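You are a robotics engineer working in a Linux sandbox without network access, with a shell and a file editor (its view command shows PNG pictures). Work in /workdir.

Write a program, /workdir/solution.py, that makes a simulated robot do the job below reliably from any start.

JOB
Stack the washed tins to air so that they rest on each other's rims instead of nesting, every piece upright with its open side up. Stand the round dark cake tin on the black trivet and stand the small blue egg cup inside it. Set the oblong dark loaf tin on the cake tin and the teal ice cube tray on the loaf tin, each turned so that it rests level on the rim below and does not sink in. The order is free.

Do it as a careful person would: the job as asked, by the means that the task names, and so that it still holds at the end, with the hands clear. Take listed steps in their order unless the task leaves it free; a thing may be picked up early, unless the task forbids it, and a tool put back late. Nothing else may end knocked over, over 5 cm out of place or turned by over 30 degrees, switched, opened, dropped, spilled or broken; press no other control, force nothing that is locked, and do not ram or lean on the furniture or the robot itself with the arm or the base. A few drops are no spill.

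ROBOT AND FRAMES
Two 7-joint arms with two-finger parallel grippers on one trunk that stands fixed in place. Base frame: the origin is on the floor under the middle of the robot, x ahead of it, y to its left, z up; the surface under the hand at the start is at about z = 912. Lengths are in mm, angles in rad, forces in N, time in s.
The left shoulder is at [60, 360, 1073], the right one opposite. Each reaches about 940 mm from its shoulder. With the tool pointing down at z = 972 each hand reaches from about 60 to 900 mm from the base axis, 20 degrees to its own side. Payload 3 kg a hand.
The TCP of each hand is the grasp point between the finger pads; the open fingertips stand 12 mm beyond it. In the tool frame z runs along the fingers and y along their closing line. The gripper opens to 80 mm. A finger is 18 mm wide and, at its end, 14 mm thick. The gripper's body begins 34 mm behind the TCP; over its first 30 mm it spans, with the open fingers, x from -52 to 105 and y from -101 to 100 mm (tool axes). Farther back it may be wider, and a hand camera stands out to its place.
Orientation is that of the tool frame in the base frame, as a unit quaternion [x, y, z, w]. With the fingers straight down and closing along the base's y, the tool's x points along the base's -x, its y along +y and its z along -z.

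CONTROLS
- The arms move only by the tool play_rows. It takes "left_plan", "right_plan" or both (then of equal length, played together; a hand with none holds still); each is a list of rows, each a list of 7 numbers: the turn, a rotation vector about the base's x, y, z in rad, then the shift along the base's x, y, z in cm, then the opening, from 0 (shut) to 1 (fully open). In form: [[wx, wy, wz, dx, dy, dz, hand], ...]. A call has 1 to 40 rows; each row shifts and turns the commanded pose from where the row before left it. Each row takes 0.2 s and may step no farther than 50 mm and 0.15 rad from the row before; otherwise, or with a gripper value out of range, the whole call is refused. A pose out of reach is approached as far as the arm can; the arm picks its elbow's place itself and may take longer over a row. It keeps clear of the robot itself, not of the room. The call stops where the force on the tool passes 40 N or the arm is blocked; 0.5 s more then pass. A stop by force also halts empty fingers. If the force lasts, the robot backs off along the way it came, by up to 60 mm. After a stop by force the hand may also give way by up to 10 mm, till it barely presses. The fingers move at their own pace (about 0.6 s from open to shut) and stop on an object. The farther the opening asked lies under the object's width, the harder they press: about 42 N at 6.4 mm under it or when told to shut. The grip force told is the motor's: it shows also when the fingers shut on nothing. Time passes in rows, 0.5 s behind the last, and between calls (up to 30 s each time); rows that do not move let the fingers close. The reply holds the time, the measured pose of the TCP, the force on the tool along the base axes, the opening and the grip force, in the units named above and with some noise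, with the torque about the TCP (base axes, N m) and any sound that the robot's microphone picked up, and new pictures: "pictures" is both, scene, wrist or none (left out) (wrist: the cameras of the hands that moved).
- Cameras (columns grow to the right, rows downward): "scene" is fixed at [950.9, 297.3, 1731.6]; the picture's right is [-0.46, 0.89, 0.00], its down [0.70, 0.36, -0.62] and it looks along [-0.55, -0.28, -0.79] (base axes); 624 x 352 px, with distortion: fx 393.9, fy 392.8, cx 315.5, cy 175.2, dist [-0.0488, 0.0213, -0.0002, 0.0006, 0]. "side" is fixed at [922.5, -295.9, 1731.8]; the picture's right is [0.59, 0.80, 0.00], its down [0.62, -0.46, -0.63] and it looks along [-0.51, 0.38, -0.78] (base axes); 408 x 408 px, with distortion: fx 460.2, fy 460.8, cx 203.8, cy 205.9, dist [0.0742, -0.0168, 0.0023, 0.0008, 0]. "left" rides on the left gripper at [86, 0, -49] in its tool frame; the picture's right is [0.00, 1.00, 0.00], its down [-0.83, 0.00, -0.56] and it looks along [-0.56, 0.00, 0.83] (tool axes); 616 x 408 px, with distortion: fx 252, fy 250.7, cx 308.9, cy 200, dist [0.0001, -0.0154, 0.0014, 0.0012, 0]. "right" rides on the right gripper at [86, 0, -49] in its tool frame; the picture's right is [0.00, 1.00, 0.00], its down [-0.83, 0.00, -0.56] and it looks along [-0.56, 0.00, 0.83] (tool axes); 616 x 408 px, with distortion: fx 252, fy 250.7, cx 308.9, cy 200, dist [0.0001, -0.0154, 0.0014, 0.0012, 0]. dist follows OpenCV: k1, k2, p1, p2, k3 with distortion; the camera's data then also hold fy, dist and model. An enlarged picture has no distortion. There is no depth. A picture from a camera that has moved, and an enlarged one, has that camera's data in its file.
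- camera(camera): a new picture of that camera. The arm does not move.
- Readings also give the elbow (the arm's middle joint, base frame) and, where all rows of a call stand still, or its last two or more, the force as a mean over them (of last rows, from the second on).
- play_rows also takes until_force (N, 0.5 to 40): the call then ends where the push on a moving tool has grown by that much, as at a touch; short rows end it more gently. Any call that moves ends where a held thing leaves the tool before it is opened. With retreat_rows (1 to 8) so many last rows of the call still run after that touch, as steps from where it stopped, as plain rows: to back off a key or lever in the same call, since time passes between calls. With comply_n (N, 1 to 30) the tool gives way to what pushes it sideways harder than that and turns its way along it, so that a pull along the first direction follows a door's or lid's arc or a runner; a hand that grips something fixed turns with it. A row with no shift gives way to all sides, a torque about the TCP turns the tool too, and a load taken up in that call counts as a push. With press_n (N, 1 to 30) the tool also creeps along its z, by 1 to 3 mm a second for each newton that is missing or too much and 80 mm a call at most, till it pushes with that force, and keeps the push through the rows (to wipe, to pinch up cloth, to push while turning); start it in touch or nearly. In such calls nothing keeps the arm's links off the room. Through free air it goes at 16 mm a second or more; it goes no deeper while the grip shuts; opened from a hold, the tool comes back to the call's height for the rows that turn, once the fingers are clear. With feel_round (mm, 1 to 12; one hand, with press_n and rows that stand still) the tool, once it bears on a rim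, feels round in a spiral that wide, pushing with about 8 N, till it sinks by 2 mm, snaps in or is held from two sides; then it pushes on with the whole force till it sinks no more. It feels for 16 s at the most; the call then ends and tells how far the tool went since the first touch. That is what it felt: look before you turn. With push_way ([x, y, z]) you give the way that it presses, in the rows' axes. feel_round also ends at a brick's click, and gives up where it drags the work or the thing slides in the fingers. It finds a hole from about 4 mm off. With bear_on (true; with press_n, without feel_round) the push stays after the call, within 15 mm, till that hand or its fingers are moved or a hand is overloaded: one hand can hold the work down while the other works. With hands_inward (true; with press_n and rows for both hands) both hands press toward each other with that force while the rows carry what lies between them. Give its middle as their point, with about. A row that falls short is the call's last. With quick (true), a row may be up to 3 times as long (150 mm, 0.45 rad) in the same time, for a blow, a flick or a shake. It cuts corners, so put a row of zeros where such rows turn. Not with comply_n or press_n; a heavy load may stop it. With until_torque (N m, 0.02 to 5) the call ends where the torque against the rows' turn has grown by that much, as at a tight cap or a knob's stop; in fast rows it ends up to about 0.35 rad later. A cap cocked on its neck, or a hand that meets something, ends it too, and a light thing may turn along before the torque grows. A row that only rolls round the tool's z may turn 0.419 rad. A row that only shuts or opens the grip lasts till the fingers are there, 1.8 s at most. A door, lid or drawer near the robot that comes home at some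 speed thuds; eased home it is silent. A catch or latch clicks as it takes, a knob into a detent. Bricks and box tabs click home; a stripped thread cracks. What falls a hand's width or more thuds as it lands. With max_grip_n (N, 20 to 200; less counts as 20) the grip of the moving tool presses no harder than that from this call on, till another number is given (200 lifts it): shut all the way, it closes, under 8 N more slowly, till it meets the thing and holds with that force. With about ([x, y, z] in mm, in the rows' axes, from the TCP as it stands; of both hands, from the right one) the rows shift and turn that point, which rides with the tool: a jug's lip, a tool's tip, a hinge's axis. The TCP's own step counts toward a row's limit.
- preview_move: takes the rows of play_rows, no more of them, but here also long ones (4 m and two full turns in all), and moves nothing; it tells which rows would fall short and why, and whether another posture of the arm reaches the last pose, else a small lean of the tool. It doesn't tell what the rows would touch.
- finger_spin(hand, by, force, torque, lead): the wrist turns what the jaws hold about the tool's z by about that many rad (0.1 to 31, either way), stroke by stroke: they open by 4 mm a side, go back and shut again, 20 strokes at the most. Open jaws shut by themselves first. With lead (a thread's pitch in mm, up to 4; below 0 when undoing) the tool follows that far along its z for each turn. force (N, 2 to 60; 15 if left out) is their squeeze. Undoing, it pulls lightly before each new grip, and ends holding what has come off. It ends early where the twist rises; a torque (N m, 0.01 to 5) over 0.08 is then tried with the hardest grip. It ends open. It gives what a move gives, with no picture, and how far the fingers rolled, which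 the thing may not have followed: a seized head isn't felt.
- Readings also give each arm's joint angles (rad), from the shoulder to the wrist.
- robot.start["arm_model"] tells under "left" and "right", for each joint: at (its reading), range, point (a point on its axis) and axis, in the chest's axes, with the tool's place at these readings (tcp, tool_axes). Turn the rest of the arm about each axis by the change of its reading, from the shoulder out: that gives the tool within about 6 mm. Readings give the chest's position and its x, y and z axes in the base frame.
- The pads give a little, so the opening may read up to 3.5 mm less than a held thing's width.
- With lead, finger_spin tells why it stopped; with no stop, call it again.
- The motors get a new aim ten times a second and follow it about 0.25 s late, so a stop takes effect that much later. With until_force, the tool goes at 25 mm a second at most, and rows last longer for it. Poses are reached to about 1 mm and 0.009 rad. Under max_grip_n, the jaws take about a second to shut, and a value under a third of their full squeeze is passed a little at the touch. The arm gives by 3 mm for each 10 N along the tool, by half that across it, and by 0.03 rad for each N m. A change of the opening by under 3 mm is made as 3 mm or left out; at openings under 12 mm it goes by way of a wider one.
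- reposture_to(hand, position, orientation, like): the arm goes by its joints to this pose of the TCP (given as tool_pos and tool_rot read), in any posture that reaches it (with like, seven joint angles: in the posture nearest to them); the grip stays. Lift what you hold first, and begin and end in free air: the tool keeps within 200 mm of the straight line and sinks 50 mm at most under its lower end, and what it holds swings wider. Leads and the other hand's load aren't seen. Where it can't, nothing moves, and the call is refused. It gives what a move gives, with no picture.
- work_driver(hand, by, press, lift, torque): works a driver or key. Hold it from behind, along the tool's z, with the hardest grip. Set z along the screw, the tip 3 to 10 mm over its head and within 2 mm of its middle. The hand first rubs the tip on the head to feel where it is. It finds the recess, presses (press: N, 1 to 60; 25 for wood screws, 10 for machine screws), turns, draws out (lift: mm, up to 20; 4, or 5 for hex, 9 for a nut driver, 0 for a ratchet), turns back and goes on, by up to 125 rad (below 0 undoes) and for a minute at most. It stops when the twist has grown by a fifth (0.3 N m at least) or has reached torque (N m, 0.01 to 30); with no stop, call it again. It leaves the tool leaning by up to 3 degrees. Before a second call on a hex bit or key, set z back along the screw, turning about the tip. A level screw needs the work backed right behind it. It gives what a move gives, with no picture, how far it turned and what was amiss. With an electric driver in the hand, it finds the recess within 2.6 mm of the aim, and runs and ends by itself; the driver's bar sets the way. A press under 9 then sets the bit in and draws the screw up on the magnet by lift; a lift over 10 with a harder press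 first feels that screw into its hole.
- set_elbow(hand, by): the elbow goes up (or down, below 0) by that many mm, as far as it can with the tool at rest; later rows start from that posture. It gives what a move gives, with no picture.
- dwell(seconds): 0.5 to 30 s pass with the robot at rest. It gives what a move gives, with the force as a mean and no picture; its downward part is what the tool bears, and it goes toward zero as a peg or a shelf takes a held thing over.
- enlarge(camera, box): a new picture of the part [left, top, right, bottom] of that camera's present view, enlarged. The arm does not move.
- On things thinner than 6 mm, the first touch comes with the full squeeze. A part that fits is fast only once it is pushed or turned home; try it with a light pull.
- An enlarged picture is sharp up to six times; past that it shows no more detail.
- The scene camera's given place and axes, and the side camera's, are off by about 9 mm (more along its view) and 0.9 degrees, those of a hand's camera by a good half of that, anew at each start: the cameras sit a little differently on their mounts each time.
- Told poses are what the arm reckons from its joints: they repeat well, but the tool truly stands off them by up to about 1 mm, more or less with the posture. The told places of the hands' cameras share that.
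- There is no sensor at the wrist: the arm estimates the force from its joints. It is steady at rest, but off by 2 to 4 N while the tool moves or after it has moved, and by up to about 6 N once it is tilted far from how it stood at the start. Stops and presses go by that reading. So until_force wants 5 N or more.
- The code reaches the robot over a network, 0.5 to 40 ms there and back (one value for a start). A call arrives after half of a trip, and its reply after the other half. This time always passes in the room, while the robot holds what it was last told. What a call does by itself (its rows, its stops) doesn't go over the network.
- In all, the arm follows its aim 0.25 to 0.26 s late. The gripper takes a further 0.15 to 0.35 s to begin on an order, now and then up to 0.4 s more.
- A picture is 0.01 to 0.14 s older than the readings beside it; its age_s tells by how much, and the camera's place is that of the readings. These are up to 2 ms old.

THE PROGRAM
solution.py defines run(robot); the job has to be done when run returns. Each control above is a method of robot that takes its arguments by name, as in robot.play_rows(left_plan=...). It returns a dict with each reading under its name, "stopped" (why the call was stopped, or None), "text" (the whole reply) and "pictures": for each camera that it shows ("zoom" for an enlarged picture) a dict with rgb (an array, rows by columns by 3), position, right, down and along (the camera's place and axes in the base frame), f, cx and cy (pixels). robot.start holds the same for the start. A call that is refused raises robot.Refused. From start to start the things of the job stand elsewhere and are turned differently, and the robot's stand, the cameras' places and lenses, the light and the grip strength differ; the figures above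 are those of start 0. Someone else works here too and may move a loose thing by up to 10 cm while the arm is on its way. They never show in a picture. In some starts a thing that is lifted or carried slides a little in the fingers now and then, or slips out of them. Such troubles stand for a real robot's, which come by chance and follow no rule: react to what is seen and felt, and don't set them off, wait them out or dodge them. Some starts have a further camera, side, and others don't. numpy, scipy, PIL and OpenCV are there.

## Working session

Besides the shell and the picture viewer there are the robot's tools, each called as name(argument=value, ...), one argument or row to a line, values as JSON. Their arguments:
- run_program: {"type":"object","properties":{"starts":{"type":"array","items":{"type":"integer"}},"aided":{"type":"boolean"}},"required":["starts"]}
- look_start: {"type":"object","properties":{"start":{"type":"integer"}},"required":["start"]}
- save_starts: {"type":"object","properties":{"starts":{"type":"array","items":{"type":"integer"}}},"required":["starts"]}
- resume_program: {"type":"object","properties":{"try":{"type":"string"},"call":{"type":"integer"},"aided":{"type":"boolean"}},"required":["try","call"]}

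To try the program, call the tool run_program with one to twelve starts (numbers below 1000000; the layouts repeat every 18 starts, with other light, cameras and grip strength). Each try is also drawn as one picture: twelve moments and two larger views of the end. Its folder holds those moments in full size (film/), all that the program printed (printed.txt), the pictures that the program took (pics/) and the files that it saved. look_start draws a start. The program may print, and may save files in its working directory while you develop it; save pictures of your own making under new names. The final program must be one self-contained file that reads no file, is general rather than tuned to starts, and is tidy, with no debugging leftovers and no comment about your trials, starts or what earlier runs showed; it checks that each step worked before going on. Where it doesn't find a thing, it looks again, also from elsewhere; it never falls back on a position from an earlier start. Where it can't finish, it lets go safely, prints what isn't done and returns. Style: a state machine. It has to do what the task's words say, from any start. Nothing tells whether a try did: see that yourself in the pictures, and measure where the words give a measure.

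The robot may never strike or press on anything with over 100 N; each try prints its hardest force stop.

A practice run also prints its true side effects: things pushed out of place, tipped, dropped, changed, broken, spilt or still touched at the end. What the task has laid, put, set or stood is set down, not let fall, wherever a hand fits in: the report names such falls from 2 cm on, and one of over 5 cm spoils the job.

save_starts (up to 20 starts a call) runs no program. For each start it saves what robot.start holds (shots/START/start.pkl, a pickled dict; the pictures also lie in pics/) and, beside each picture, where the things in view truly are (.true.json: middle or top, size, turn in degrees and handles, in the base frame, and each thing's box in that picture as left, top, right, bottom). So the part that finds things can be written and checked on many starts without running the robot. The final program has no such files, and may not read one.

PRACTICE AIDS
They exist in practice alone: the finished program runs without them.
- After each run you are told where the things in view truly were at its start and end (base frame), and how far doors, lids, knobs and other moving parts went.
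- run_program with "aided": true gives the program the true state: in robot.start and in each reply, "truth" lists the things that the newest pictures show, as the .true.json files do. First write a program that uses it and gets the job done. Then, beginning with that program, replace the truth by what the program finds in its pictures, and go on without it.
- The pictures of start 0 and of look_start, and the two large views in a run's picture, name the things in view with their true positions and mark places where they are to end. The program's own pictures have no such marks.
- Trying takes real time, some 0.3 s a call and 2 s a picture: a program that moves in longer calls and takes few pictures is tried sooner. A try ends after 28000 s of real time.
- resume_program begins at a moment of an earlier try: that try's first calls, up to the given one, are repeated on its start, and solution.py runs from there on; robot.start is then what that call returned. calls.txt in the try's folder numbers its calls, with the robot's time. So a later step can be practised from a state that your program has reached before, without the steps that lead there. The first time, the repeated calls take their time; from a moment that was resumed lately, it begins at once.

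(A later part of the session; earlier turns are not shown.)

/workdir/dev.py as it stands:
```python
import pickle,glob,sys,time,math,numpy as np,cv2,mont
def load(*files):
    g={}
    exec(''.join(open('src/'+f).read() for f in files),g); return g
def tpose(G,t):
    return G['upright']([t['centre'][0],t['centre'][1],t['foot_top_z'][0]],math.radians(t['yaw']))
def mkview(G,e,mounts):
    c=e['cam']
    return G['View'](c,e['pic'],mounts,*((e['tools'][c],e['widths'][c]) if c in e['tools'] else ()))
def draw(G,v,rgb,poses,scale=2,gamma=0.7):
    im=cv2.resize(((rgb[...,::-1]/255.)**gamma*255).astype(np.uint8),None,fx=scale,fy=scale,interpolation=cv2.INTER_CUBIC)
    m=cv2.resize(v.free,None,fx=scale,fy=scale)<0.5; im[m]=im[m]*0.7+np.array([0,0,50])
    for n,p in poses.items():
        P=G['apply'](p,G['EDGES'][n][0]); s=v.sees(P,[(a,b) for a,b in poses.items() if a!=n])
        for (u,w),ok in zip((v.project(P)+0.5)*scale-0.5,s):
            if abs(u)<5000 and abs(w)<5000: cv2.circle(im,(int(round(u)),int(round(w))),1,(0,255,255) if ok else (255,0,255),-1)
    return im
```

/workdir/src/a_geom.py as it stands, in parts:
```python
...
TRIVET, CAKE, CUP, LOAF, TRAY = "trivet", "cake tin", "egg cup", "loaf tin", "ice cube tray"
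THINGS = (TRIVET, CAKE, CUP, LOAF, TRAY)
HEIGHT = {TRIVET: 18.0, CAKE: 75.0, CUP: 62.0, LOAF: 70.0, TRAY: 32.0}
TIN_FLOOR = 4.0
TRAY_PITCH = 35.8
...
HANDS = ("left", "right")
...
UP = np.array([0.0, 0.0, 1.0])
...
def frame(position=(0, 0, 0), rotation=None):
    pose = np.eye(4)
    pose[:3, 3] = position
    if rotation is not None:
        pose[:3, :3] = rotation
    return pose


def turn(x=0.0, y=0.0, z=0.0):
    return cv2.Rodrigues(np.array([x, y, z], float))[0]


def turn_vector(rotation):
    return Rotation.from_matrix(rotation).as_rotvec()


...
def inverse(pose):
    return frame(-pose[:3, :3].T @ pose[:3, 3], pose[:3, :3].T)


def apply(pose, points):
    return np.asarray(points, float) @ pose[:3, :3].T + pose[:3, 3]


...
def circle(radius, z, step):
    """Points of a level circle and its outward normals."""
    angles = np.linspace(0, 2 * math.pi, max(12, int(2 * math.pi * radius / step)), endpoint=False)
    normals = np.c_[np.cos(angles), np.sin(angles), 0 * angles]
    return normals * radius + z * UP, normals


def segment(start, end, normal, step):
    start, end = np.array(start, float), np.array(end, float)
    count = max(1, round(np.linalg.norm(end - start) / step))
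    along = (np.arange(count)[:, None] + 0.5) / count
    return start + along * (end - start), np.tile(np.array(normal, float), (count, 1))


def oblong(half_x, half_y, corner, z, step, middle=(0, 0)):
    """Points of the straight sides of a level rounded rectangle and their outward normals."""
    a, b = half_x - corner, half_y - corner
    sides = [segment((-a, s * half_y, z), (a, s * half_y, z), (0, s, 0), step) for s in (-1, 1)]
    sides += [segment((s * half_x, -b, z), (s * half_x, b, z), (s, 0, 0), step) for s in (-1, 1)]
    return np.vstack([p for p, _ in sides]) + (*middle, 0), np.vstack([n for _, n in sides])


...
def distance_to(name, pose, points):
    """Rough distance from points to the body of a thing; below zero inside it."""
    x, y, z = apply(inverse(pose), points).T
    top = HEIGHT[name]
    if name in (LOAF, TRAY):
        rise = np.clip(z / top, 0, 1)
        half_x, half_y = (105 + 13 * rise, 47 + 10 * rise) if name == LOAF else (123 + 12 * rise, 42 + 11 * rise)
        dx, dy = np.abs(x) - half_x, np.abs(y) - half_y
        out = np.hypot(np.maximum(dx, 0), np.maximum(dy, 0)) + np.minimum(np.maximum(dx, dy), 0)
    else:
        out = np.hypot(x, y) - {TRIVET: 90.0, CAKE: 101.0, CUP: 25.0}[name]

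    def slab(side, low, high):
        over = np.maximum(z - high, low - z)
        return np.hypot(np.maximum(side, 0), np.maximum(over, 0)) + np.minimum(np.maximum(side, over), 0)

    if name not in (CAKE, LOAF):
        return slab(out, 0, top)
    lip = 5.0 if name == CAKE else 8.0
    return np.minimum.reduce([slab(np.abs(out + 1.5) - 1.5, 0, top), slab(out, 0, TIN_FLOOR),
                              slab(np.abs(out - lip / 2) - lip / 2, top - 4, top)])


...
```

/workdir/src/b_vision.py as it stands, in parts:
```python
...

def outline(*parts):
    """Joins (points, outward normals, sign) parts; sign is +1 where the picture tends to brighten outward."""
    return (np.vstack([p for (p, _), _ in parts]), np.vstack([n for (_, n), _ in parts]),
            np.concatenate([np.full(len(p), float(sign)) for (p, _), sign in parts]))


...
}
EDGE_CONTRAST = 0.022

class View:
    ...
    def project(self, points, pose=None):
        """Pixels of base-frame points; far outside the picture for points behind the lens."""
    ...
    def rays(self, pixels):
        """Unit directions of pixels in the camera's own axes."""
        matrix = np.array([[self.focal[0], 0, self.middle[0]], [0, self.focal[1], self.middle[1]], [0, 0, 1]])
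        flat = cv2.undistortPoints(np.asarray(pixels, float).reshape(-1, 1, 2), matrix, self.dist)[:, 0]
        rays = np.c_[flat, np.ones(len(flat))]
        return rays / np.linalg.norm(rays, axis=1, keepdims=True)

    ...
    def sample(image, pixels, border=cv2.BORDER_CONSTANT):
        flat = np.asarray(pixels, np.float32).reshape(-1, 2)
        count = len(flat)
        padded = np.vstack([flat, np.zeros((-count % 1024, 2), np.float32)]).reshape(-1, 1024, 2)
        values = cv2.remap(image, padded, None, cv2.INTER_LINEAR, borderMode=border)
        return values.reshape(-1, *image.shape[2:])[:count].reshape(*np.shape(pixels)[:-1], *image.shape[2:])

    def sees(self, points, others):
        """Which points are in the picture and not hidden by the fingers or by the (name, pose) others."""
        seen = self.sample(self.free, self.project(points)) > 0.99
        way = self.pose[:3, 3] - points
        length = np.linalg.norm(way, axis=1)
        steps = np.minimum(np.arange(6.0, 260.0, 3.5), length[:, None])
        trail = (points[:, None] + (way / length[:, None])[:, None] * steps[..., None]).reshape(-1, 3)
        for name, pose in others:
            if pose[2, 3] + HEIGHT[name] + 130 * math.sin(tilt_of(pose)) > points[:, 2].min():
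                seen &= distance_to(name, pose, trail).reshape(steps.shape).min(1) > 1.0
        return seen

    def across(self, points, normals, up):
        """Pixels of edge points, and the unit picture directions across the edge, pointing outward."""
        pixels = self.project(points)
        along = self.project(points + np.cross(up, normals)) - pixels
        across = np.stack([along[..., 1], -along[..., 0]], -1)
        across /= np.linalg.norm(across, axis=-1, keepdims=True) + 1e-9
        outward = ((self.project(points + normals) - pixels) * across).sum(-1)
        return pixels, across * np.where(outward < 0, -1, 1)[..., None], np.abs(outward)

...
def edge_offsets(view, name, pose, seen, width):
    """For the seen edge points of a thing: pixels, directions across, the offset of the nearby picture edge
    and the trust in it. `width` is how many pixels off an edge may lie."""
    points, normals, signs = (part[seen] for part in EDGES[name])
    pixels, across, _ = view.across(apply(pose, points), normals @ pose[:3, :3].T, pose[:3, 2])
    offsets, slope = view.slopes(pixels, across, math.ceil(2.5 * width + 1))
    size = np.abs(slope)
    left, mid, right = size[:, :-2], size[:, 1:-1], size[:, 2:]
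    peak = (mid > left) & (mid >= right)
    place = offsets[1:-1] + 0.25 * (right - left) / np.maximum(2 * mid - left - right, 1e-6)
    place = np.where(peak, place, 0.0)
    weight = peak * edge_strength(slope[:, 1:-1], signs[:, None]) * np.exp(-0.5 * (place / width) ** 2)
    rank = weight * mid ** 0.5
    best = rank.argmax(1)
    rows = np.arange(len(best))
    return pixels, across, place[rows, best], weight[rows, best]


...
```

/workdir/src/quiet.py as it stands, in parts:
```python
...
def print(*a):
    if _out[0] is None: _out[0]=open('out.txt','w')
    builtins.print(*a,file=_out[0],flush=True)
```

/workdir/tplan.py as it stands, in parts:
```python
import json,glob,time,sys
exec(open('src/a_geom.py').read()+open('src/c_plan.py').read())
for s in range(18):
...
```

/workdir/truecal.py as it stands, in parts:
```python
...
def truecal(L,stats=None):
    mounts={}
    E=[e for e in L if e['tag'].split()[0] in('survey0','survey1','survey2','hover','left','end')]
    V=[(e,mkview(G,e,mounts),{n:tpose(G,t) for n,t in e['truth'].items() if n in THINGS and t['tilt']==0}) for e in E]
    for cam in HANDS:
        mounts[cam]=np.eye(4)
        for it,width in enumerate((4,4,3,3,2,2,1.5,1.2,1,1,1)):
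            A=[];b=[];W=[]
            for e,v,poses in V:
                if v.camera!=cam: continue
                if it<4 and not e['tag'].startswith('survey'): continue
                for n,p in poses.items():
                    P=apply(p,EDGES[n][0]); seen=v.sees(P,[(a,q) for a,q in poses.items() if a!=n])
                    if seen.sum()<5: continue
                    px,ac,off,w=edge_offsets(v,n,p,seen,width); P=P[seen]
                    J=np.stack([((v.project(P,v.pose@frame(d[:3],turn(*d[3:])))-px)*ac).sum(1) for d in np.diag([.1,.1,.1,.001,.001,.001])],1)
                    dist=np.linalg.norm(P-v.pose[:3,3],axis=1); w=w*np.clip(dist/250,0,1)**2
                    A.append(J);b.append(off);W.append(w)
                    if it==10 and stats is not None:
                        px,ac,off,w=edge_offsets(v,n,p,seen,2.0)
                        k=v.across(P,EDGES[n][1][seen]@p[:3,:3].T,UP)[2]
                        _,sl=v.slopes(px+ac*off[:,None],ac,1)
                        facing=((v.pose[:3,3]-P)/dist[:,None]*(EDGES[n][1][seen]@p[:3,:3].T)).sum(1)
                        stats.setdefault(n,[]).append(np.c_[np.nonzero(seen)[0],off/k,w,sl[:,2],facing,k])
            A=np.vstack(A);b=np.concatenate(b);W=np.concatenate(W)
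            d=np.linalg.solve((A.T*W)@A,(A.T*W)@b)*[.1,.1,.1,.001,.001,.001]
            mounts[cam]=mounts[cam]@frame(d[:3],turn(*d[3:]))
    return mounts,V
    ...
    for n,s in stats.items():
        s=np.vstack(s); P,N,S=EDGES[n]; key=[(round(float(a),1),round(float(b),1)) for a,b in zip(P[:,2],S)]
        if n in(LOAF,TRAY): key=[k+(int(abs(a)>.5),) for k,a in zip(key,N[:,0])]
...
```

View /workdir/v/a.png

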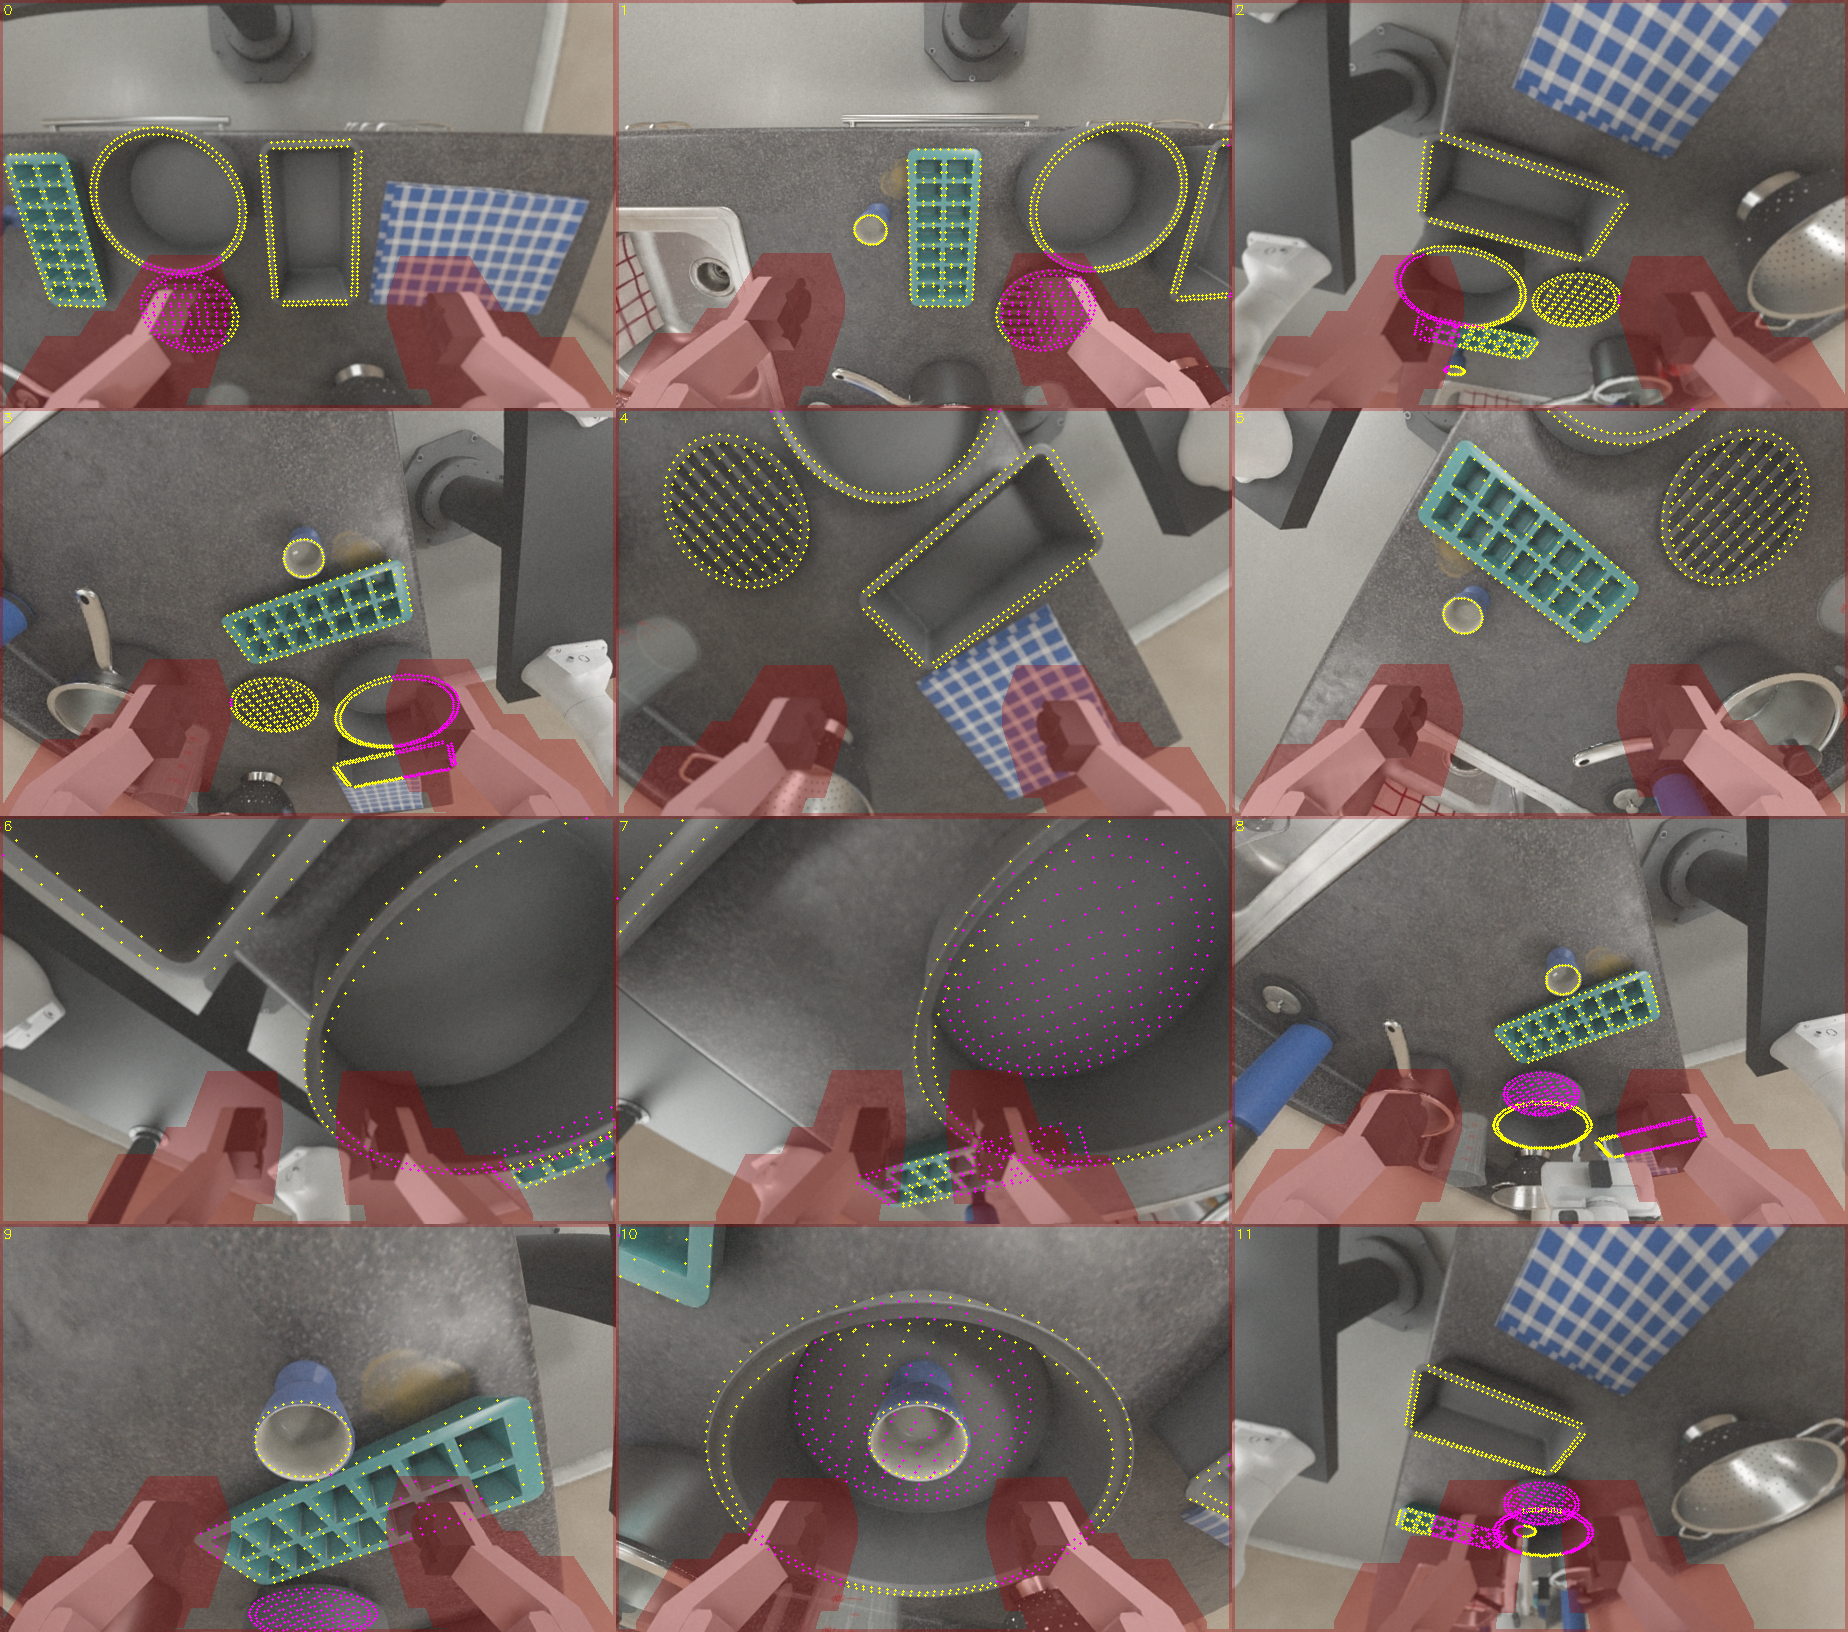

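```bash
cd /workdir; python3 - <<'E'
s=open('src/b_vision.py').read()
a=s.index('def outline'); b=s.index('EDGE_CONTRAST =')
s=s[:a]+'''Edges = namedtuple("Edges", "points normals signs facing")


def edge(curve, sign, facing=(-1.0, 1.0)):
    """A curve as the pictures show it. sign is +1 where they brighten outward; facing bounds the cosine
    between its outward normal and the way to the camera."""
    points, normals = curve
    return Edges(points, normals, np.full(len(points), float(sign)), np.tile(facing, (len(points), 1)))


def joined(*edges):
    return Edges(*map(np.concatenate, zip(*edges)))


def trivet_bars():
    for middle in np.arange(-3, 4) * 20.0:
        half = math.sqrt(80 ** 2 - (abs(middle) + 4) ** 2) - 6
        for side in (-1, 1):
            y = middle + side * 4.0
            yield edge(segment((-half, y, 17), (half, y, 17), (0, side, 0), 16), -1)


EDGES = {
    TRIVET: joined(edge(circle(89.4, 16.5, 10), -0.6), edge(circle(80.4, 17.5, 10), 1), *trivet_bars()),
    CAKE: joined(edge(circle(105.0, 73.5, 6), -0.4), edge(circle(96.8, 72.0, 6), 0.7, (-1, 0.02)),
                 edge(circle(100.3, 74.8, 6), 0.8, (0.02, 1))),
    CUP: joined(edge(circle(23.8, 61.7, 4), -1)),
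    LOAF: joined(edge(oblong(125.0, 65.1, 12, 68.3, 7), -0.6), edge(oblong(116.6, 56.7, 6, 69.3, 7), 0.8)),
    TRAY: joined(edge(oblong(135.2, 52.7, 10, 31.2, 10), -1),
                 *[edge(oblong(14.2, 18.8, 3, 31.5, 13, (row * TRAY_PITCH, side * 22.5)), 1)
                   for row in range(-3, 4) for side in (-1, 1)]),
}
'''+s[b:]
s=s.replace("points, normals, signs = (part[seen] for part in EDGES[name])","points, normals, signs, _ = (part[seen] for part in EDGES[name])")
s=s.replace('''    def across(self, points''','''    def seen_edges(self, name, pose, others):
        edges = EDGES[name]
        points = apply(pose, edges.points)
        way = self.pose[:3, 3] - points
        way /= np.linalg.norm(way, axis=1, keepdims=True)
        facing = (way * (edges.normals @ pose[:3, :3].T)).sum(1)
        seen = (facing >= edges.facing[:, 0]) & (facing < edges.facing[:, 1]) & (way @ pose[:3, 2] > 0.12)
        if seen.any():
            seen[seen] = self.sees(points[seen], others)
        return seen

    def across(self, points''')
a=s.index('    def sees('); b=s.index('    def seen_edges')
s=s[:a]+'''    def sees(self, points, others):
        """Which points are in the picture and not hidden by the fingers or by the (name, pose) others."""
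        seen = self.sample(self.free, self.project(points)) > 0.99
        way = self.pose[:3, 3] - points
        way /= np.linalg.norm(way, axis=1, keepdims=True)
        for name, pose in others:
            offset = apply(pose, UP * HEIGHT[name] / 2) - points
            nearest = (offset * way).sum(1)
            spare = SPAN[name] ** 2 - (offset ** 2).sum(1) + nearest ** 2
            close = np.nonzero(seen & (spare > 0))[0]
            if len(close):
                half = np.sqrt(spare[close])[:, None]
                steps = np.maximum(nearest[close, None] + half * np.linspace(-1, 1, 56), 5.0)
                trail = points[close, None] + way[close, None] * steps[..., None]
                seen[close] = distance_to(name, pose, trail.reshape(-1, 3)).reshape(steps.shape).min(1) > 1.5
        return seen

'''+s[b:]
open('src/b_vision.py','w').write(s)
s=open('src/a_geom.py').read()
s=s.replace("TIN_FLOOR = 4.0","SPAN = {TRIVET: 92.0, CAKE: 113.0, CUP: 41.0, LOAF: 144.0, TRAY: 145.0}\nTIN_FLOOR = 4.0")
s=s.replace("CAKE: 101.0, CUP","CAKE: 99.0, CUP").replace("lip = 5.0 if","lip = 6.0 if")
open('src/a_geom.py','w').write(s)
s=open('truecal.py').read()
s=s.replace("seen=v.sees(P,[(a,q) for a,q in poses.items() if a!=n])","seen=v.seen_edges(n,p,[(a,q) for a,q in poses.items() if a!=n])").replace("P,N,S=EDGES[n]","P,N,S,_=EDGES[n]")
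open('truecal.py','w').write(s)
s=open('dev.py').read()
s=s.replace("s=v.sees(P,[(a,b) for a,b in poses.items() if a!=n])","s=v.seen_edges(n,p,[(a,b) for a,b in poses.items() if a!=n])").replace("            if abs(u)<5000","            if ok and abs(u)<5000")
open('dev.py','w').write(s)
E
cat > src/b2_calib.py <<'E'


# ---------------------------------------------------------------- the hand cameras' mounts

def features(view):
    """Rays and descriptors of the picture's keypoints."""
    detail = view.light - cv2.GaussianBlur(view.light, (0, 0), 20)
    spread = np.sqrt(cv2.GaussianBlur(detail ** 2, (0, 0), 25)) + 0.04
    grey = np.uint8(np.clip(128 + 45 * detail / spread, 0, 255))
    sift = cv2.SIFT_create(2500, contrastThreshold=0.02, enable_precise_upscale=True)
    keys, descriptors = sift.detectAndCompute(grey, np.uint8(view.free > 0.5))
    if len(keys) < 10:
        return None
    return view.rays([key.pt for key in keys]), descriptors


def ray_misses(first, second, rays_first, rays_second):
    """By how many pixels the rays of two cameras miss each other."""
    a, b = rays_first @ first[:3, :3].T, rays_second @ second[:3, :3].T
    baseline = second[:3, 3] - first[:3, 3]
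    normal_a, normal_b = np.cross(baseline, a), np.cross(baseline, b)
    return 250 * (normal_a * b).sum(1) / np.sqrt((normal_a ** 2 + normal_b ** 2).sum(1))


def calibrate(views):
    """Finds how the hand cameras truly sit from keypoints that the views share."""
    found = [(view, *feature) for view in views if (feature := features(view))]
    pairs = []
    for i, (first, rays_first, keys_first) in enumerate(found):
        for second, rays_second, keys_second in found[:i]:
            matches = [(m.queryIdx, m.trainIdx) for m, n in cv2.BFMatcher().knnMatch(keys_first, keys_second, k=2)
                       if m.distance < 0.8 * n.distance]
            if len(matches) >= 8 and np.linalg.norm(first.told[:3, 3] - second.told[:3, 3]) > 20:
                a, b = rays_first[[m for m, _ in matches]], rays_second[[m for _, m in matches]]
                near = np.abs(ray_misses(first.told, second.told, a, b)) < 12
                pairs.append((first, second, a[near], b[near]))
    scale = np.array([3.0, 3.0, 6.0, 0.007, 0.007, 0.007])

    def mounts_of(unknowns):
        return {hand: frame(part[:3], turn(*part[3:])) for hand, part in zip(HANDS, unknowns.reshape(2, 6) * scale)}

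    def misses(unknowns):
        mounts = mounts_of(unknowns)
        return np.concatenate([ray_misses(p.told @ mounts[p.camera], q.told @ mounts[q.camera], a, b)
                               for p, q, a, b in pairs] + [np.zeros(0)])

    unknowns = np.zeros(12)
    for width in (4.0, 2.0, 1.0, 0.6, 0.6):
        weight = 1 / np.sqrt(1 + (misses(unknowns) / width) ** 2) ** 2
        unknowns = least_squares(lambda u: np.r_[weight * misses(u), u], unknowns, max_nfev=5).x
    print(len(weight), int((weight > 0.5).sum()), [len(p[2]) for p in pairs])
    return mounts_of(unknowns)
E
cat > tcal.py <<'E'
from dev import *
G=load('a_geom.py','b_vision.py','b2_calib.py'); globals().update({k:v for k,v in G.items() if not k.startswith('__')})
M,_=pickle.load(open('truecal.pkl','rb'))
for f in M:
    L=pickle.load(open(f,'rb')); V=[mkview(G,e,{}) for e in L if e['tag'].startswith('survey') and e['cam']!='scene']
    t=time.time(); m=calibrate(V)
    print(f[5:-8],'%.1fs'%(time.time()-t),[ (np.round((inverse(M[f][c])@m[c])[:3,3],1).tolist(),np.round(np.degrees(turn_vector((inverse(M[f][c])@m[c])[:3,:3])),2).tolist()) for c in HANDS])
E
time python3 truecal.py | tail -14; python3 tcal.py
```

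```text
cake tin (73.5, -0.4)  0.60±0.77 w0.65 pos0.42 | -0.00±0.50 w0.71 pos0.32 | -0.05±0.41 w0.72 pos0.16 |  0.07±0.49 w0.83 pos0.06
cake tin (74.8, 0.8) - | - | -0.33±0.61 w0.67 pos1.00 |  1.24±0.46 w0.66 pos1.00
trivet (16.5, -0.6)  0.86±0.61 w0.65 pos0.02 | -0.06±0.60 w0.72 pos0.00 | -0.06±0.46 w0.90 pos0.01 |  0.07±0.63 w0.91 pos0.00
trivet (17.0, -1.0)  0.34±0.57 w0.92 pos0.00 | -0.47±0.56 w0.90 pos0.00 |  0.43±0.52 w0.91 pos0.00 |  0.01±0.54 w0.93 pos0.00
trivet (17.5, 1.0) -0.20±0.72 w0.83 pos1.00 |  0.25±0.58 w0.80 pos1.00 |  0.56±0.51 w0.82 pos1.00 |  0.56±0.67 w0.77 pos1.00
egg cup (61.7, -1.0)  0.48±0.77 w0.75 pos0.00 |  0.44±0.64 w0.85 pos0.00 |  0.28±0.62 w0.85 pos0.00 |  0.17±0.66 w0.84 pos0.00
loaf tin (68.3, -0.6, 0)  0.15±0.56 w0.75 pos0.12 |  0.02±0.38 w0.88 pos0.01 |  0.30±0.40 w0.80 pos0.02 |  0.51±0.52 w0.81 pos0.00
loaf tin (68.3, -0.6, 1)  0.14±0.57 w0.61 pos0.22 |  0.05±0.59 w0.73 pos0.20 |  0.43±0.56 w0.78 pos0.07 |  0.74±0.28 w0.64 pos0.04
loaf tin (69.3, 0.8, 0) -0.06±0.43 w0.82 pos1.00 |  0.03±0.31 w0.90 pos1.00 |  0.14±0.40 w0.81 pos1.00 |  0.34±0.55 w0.83 pos1.00
loaf tin (69.3, 0.8, 1)  0.11±0.33 w0.63 pos1.00 |  0.01±0.67 w0.66 pos1.00 |  0.01±0.47 w0.89 pos1.00 | -0.42±0.66 w0.56 pos1.00
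ice cube tray (31.2, -1.0, 0) -0.18±0.50 w0.67 pos0.00 | -0.07±0.42 w0.88 pos0.00 |  0.28±0.45 w0.90 pos0.00 |  0.27±0.79 w0.80 pos0.00
ice cube tray (31.2, -1.0, 1)  0.22±0.51 w0.78 pos0.00 |  0.04±0.49 w0.87 pos0.00 |  0.35±0.45 w0.87 pos0.00 |  0.88±0.79 w0.92 pos0.00
ice cube tray (31.5, 1.0, 0)  0.05±0.55 w0.77 pos1.00 | -0.19±0.43 w0.86 pos1.00 | -0.02±0.50 w0.85 pos1.00 | -0.12±0.71 w0.83 pos1.00
ice cube tray (31.5, 1.0, 1) -0.44±0.92 w0.72 pos1.00 | -0.49±1.11 w0.78 pos1.00 | -0.12±1.03 w0.78 pos1.00 |  0.11±0.77 w0.76 pos1.00
903 684 [79, 40, 14, 32, 93, 16, 89, 7, 21, 4, 56, 202, 19, 135, 96]
004_start1 4.4s [([-0.6, 0.0, -0.6], [0.08, 0.02, -0.06]), ([0.1, -0.0, 0.1], [0.08, -0.03, 0.05])]
787 621 [72, 45, 13, 13, 88, 5, 60, 9, 23, 7, 34, 247, 15, 57, 99]
004_start10 4.9s [([-2.2, -0.3, -2.4], [0.04, 0.31, -0.09]), ([0.5, -0.8, -0.1], [-0.15, -0.07, -0.06])]
916 643 [41, 67, 18, 32, 62, 19, 149, 19, 38, 17, 43, 163, 17, 56, 175]
004_start14 7.0s [([1.0, 2.3, -0.5], [0.3, -0.07, -0.25]), ([-1.4, 2.3, -1.1], [0.2, 0.04, 0.08])]
1009 808 [32, 55, 9, 5, 92, 9, 135, 18, 39, 20, 10, 219, 21, 144, 201]
004_start2 6.2s [([0.9, 1.7, -1.7], [0.2, -0.07, 0.1]), ([2.0, -7.1, -3.6], [-0.83, -0.01, 0.13])]
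409 210 [20, 28, 10, 7, 28, 15, 62, 23, 38, 13, 11, 91, 10, 26, 27]
004_start3 6.1s [([-0.7, -0.1, 1.4], [0.24, 0.03, 0.17]), ([-0.7, -0.4, 0.2], [0.47, 0.15, -0.11])]
885 682 [31, 43, 10, 15, 79, 15, 135, 18, 29, 19, 49, 167, 15, 110, 150]
004_start4 5.3s [([0.5, 2.0, -3.9], [0.26, 0.05, 0.12]), ([-0.7, 0.6, -2.2], [-0.06, 0.12, -0.09])]
651 431 [29, 58, 15, 11, 55, 13, 78, 8, 34, 15, 18, 133, 29, 76, 79]
004_start5 5.1s [([1.3, 2.6, -2.7], [0.38, -0.01, 0.13]), ([-0.5, 0.1, -1.6], [-0.05, 0.07, 0.02])]
1260 1036 [103, 97, 23, 34, 92, 19, 110, 17, 49, 17, 102, 223, 29, 195, 150]
004_start6 4.8s [([-3.2, 4.7, -4.9], [0.48, 0.42, -0.22]), ([0.3, 0.2, -2.4], [-0.2, 0.03, -0.07])]
515 272 [42, 36, 6, 21, 60, 19, 68, 3, 28, 14, 23, 89, 13, 54, 39]
004_start8 5.3s [([-0.4, 0.2, -0.4], [0.42, -0.04, 0.09]), ([-0.4, -0.4, -0.1], [0.13, 0.03, -0.16])]
458 226 [22, 38, 2, 12, 28, 18, 67, 3, 33, 23, 13, 100, 13, 47, 39]
004_start9 4.7s [([0.9, 1.1, -2.4], [0.08, -0.1, 0.16]), ([-0.8, -3.4, -2.1], [-0.48, 0.25, 0.0])]
real	0m54.711s
user	0m53.520s
sys	0m1.217s
```

```bash
cd /workdir; cat > tcal2.py <<'E'
from dev import *
G=load('a_geom.py','b_vision.py','b2_calib.py'); globals().update({k:v for k,v in G.items() if not k.startswith('__')})
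G['print']=lambda *a:None
M,_=pickle.load(open('truecal.pkl','rb'))
for f in M:
    if not any(f.endswith('start%d/log.pkl'%k) for k in (2,6,9,4)): continue
    L=pickle.load(open(f,'rb')); V=[mkview(G,e,{}) for e in L if e['tag'].startswith('survey') and e['cam']!='scene']
    m=calibrate(V); print(f)
    for c in HANDS:
      print(c,[(np.round(x[c][:3,3],1).tolist(),np.round(np.degrees(turn_vector(x[c][:3,:3])),2).tolist()) for x in (M[f],m)])
      for mm in (M[f],m):
        out=[]
        for e in L:
            if e['cam']!=c or e['tag'].split()[0] not in('survey0','survey1','survey2','hover','left','end'): continue
            v=mkview(G,e,mm); poses={n:tpose(G,t) for n,t in e['truth'].items() if n in THINGS}; O=[];W=[]
            for n,p in poses.items():
                seen=v.seen_edges(n,p,[(a,q) for a,q in poses.items() if a!=n])
                if seen.sum()>4:
                    px,ac,off,w=edge_offsets(v,n,p,seen,2.5); O.append(off);W.append(w)
            O=np.concatenate(O);W=np.concatenate(W); out.append('%s:%.2f'%(e['tag'][0]+e['tag'][6:7],np.median(abs(O[W>0.1]))))
        print('   ',' '.join(out))
E
python3 tcal2.py
```

```text
runs/004_start2/log.pkl
left [([2.9, 0.7, -7.7], [-0.21, -0.08, 0.06]), ([3.8, 2.3, -9.5], [-0.01, -0.15, 0.16])]
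    s0:0.38 s1:0.51 s2:0.38 hc:1.56 la:1.10 lg:0.46 hl:0.94 lo:0.98 hi:1.36 lc:0.44 e:1.68
    s0:0.53 s1:0.60 s2:0.68 hc:2.35 la:2.09 lg:0.43 hl:1.42 lo:1.39 hi:1.27 lc:1.13 e:1.46
right [([2.5, 5.7, -4.3], [0.52, 0.11, 0.1]), ([4.6, -1.4, -8.0], [-0.31, 0.09, 0.22])]
    s0:0.76 s1:0.83 s2:0.67 la:0.80 he:3.33 lg:1.17 lo:0.64 lc:0.50 e:0.81
    s0:1.83 s1:1.36 s2:1.53 la:1.10 he:2.16 lg:2.13 lo:1.30 lc:2.19 e:1.51
runs/004_start4/log.pkl
left [([-0.5, -1.0, 3.5], [-0.31, 0.0, -0.27]), ([-0.0, 1.0, -0.4], [-0.04, 0.05, -0.15])]
    s0:0.36 s1:0.32 s2:0.38 hc:0.84 la:0.86 lg:0.40 hl:0.69 lo:0.93 hi:1.09 hi:0.67 lc:0.55 e:0.48
    s0:0.81 s1:0.48 s2:0.88 hc:1.48 la:0.78 lg:0.48 hl:2.04 lo:2.45 hi:1.64 hi:1.24 lc:2.55 e:0.93
right [([2.9, -3.2, -3.3], [0.39, -0.05, 0.24]), ([2.2, -2.6, -5.5], [0.32, 0.07, 0.15])]
    s0:0.38 s1:0.38 s2:0.46 la:0.54 he:1.07 lg:1.28 lo:0.40 lc:0.40 e:0.41
    s0:0.69 s1:0.82 s2:0.53 la:0.80 he:3.00 lg:2.21 lo:0.93 lc:1.41 e:1.47
runs/004_start6/log.pkl
left [([-3.6, 0.5, -2.8], [-0.63, -0.62, -0.5]), ([-6.6, 5.2, -7.7], [-0.14, -0.2, -0.72])]
    s0:0.44 s1:0.39 s2:1.14 hc:2.51 la:1.44 he:1.90 he:2.01 hl:1.16 lo:2.74 hi:1.91 lc:1.65 e:0.75
    s0:1.28 s1:1.04 s2:1.03 hc:2.65 la:1.59 he:0.95 he:1.12 hl:0.90 lo:1.36 hi:2.34 lc:2.40 e:1.04
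right [([2.0, 0.7, -12.0], [0.11, 0.05, 0.11]), ([2.3, 0.8, -14.4], [-0.09, 0.09, 0.03])]
    s0:0.49 s1:0.57 s2:0.83 la:0.42 lo:0.58 lc:0.44 e:0.38
    s0:1.38 s1:1.49 s2:1.16 la:0.95 lo:0.97 lc:1.79 e:1.66
runs/004_start9/log.pkl
left [([-1.6, -0.3, 6.4], [0.05, -0.2, -0.35]), ([-0.7, 0.8, 4.0], [0.13, -0.3, -0.2])]
    s0:0.34 s1:0.41 s2:0.51 hc:1.31 la:0.72 lg:0.43 hl:0.58 lo:0.95 hi:0.41 lc:0.60 e:0.58
    s0:0.62 s1:0.59 s2:0.76 hc:2.36 la:1.54 lg:0.52 hl:2.53 lo:2.66 hi:1.42 lc:1.55 e:0.43
right [([2.3, 6.2, 8.1], [0.25, -0.07, 0.04]), ([1.5, 2.8, 6.1], [-0.23, 0.17, 0.04])]
    s0:0.48 s1:0.45 s2:0.53 la:0.52 he:1.02 lg:1.56 lo:0.49 lc:0.48 e:0.41
    s0:0.87 s1:0.76 s2:1.14 la:0.94 he:0.68 lg:1.97 lo:1.01 lc:1.78 e:1.15
```

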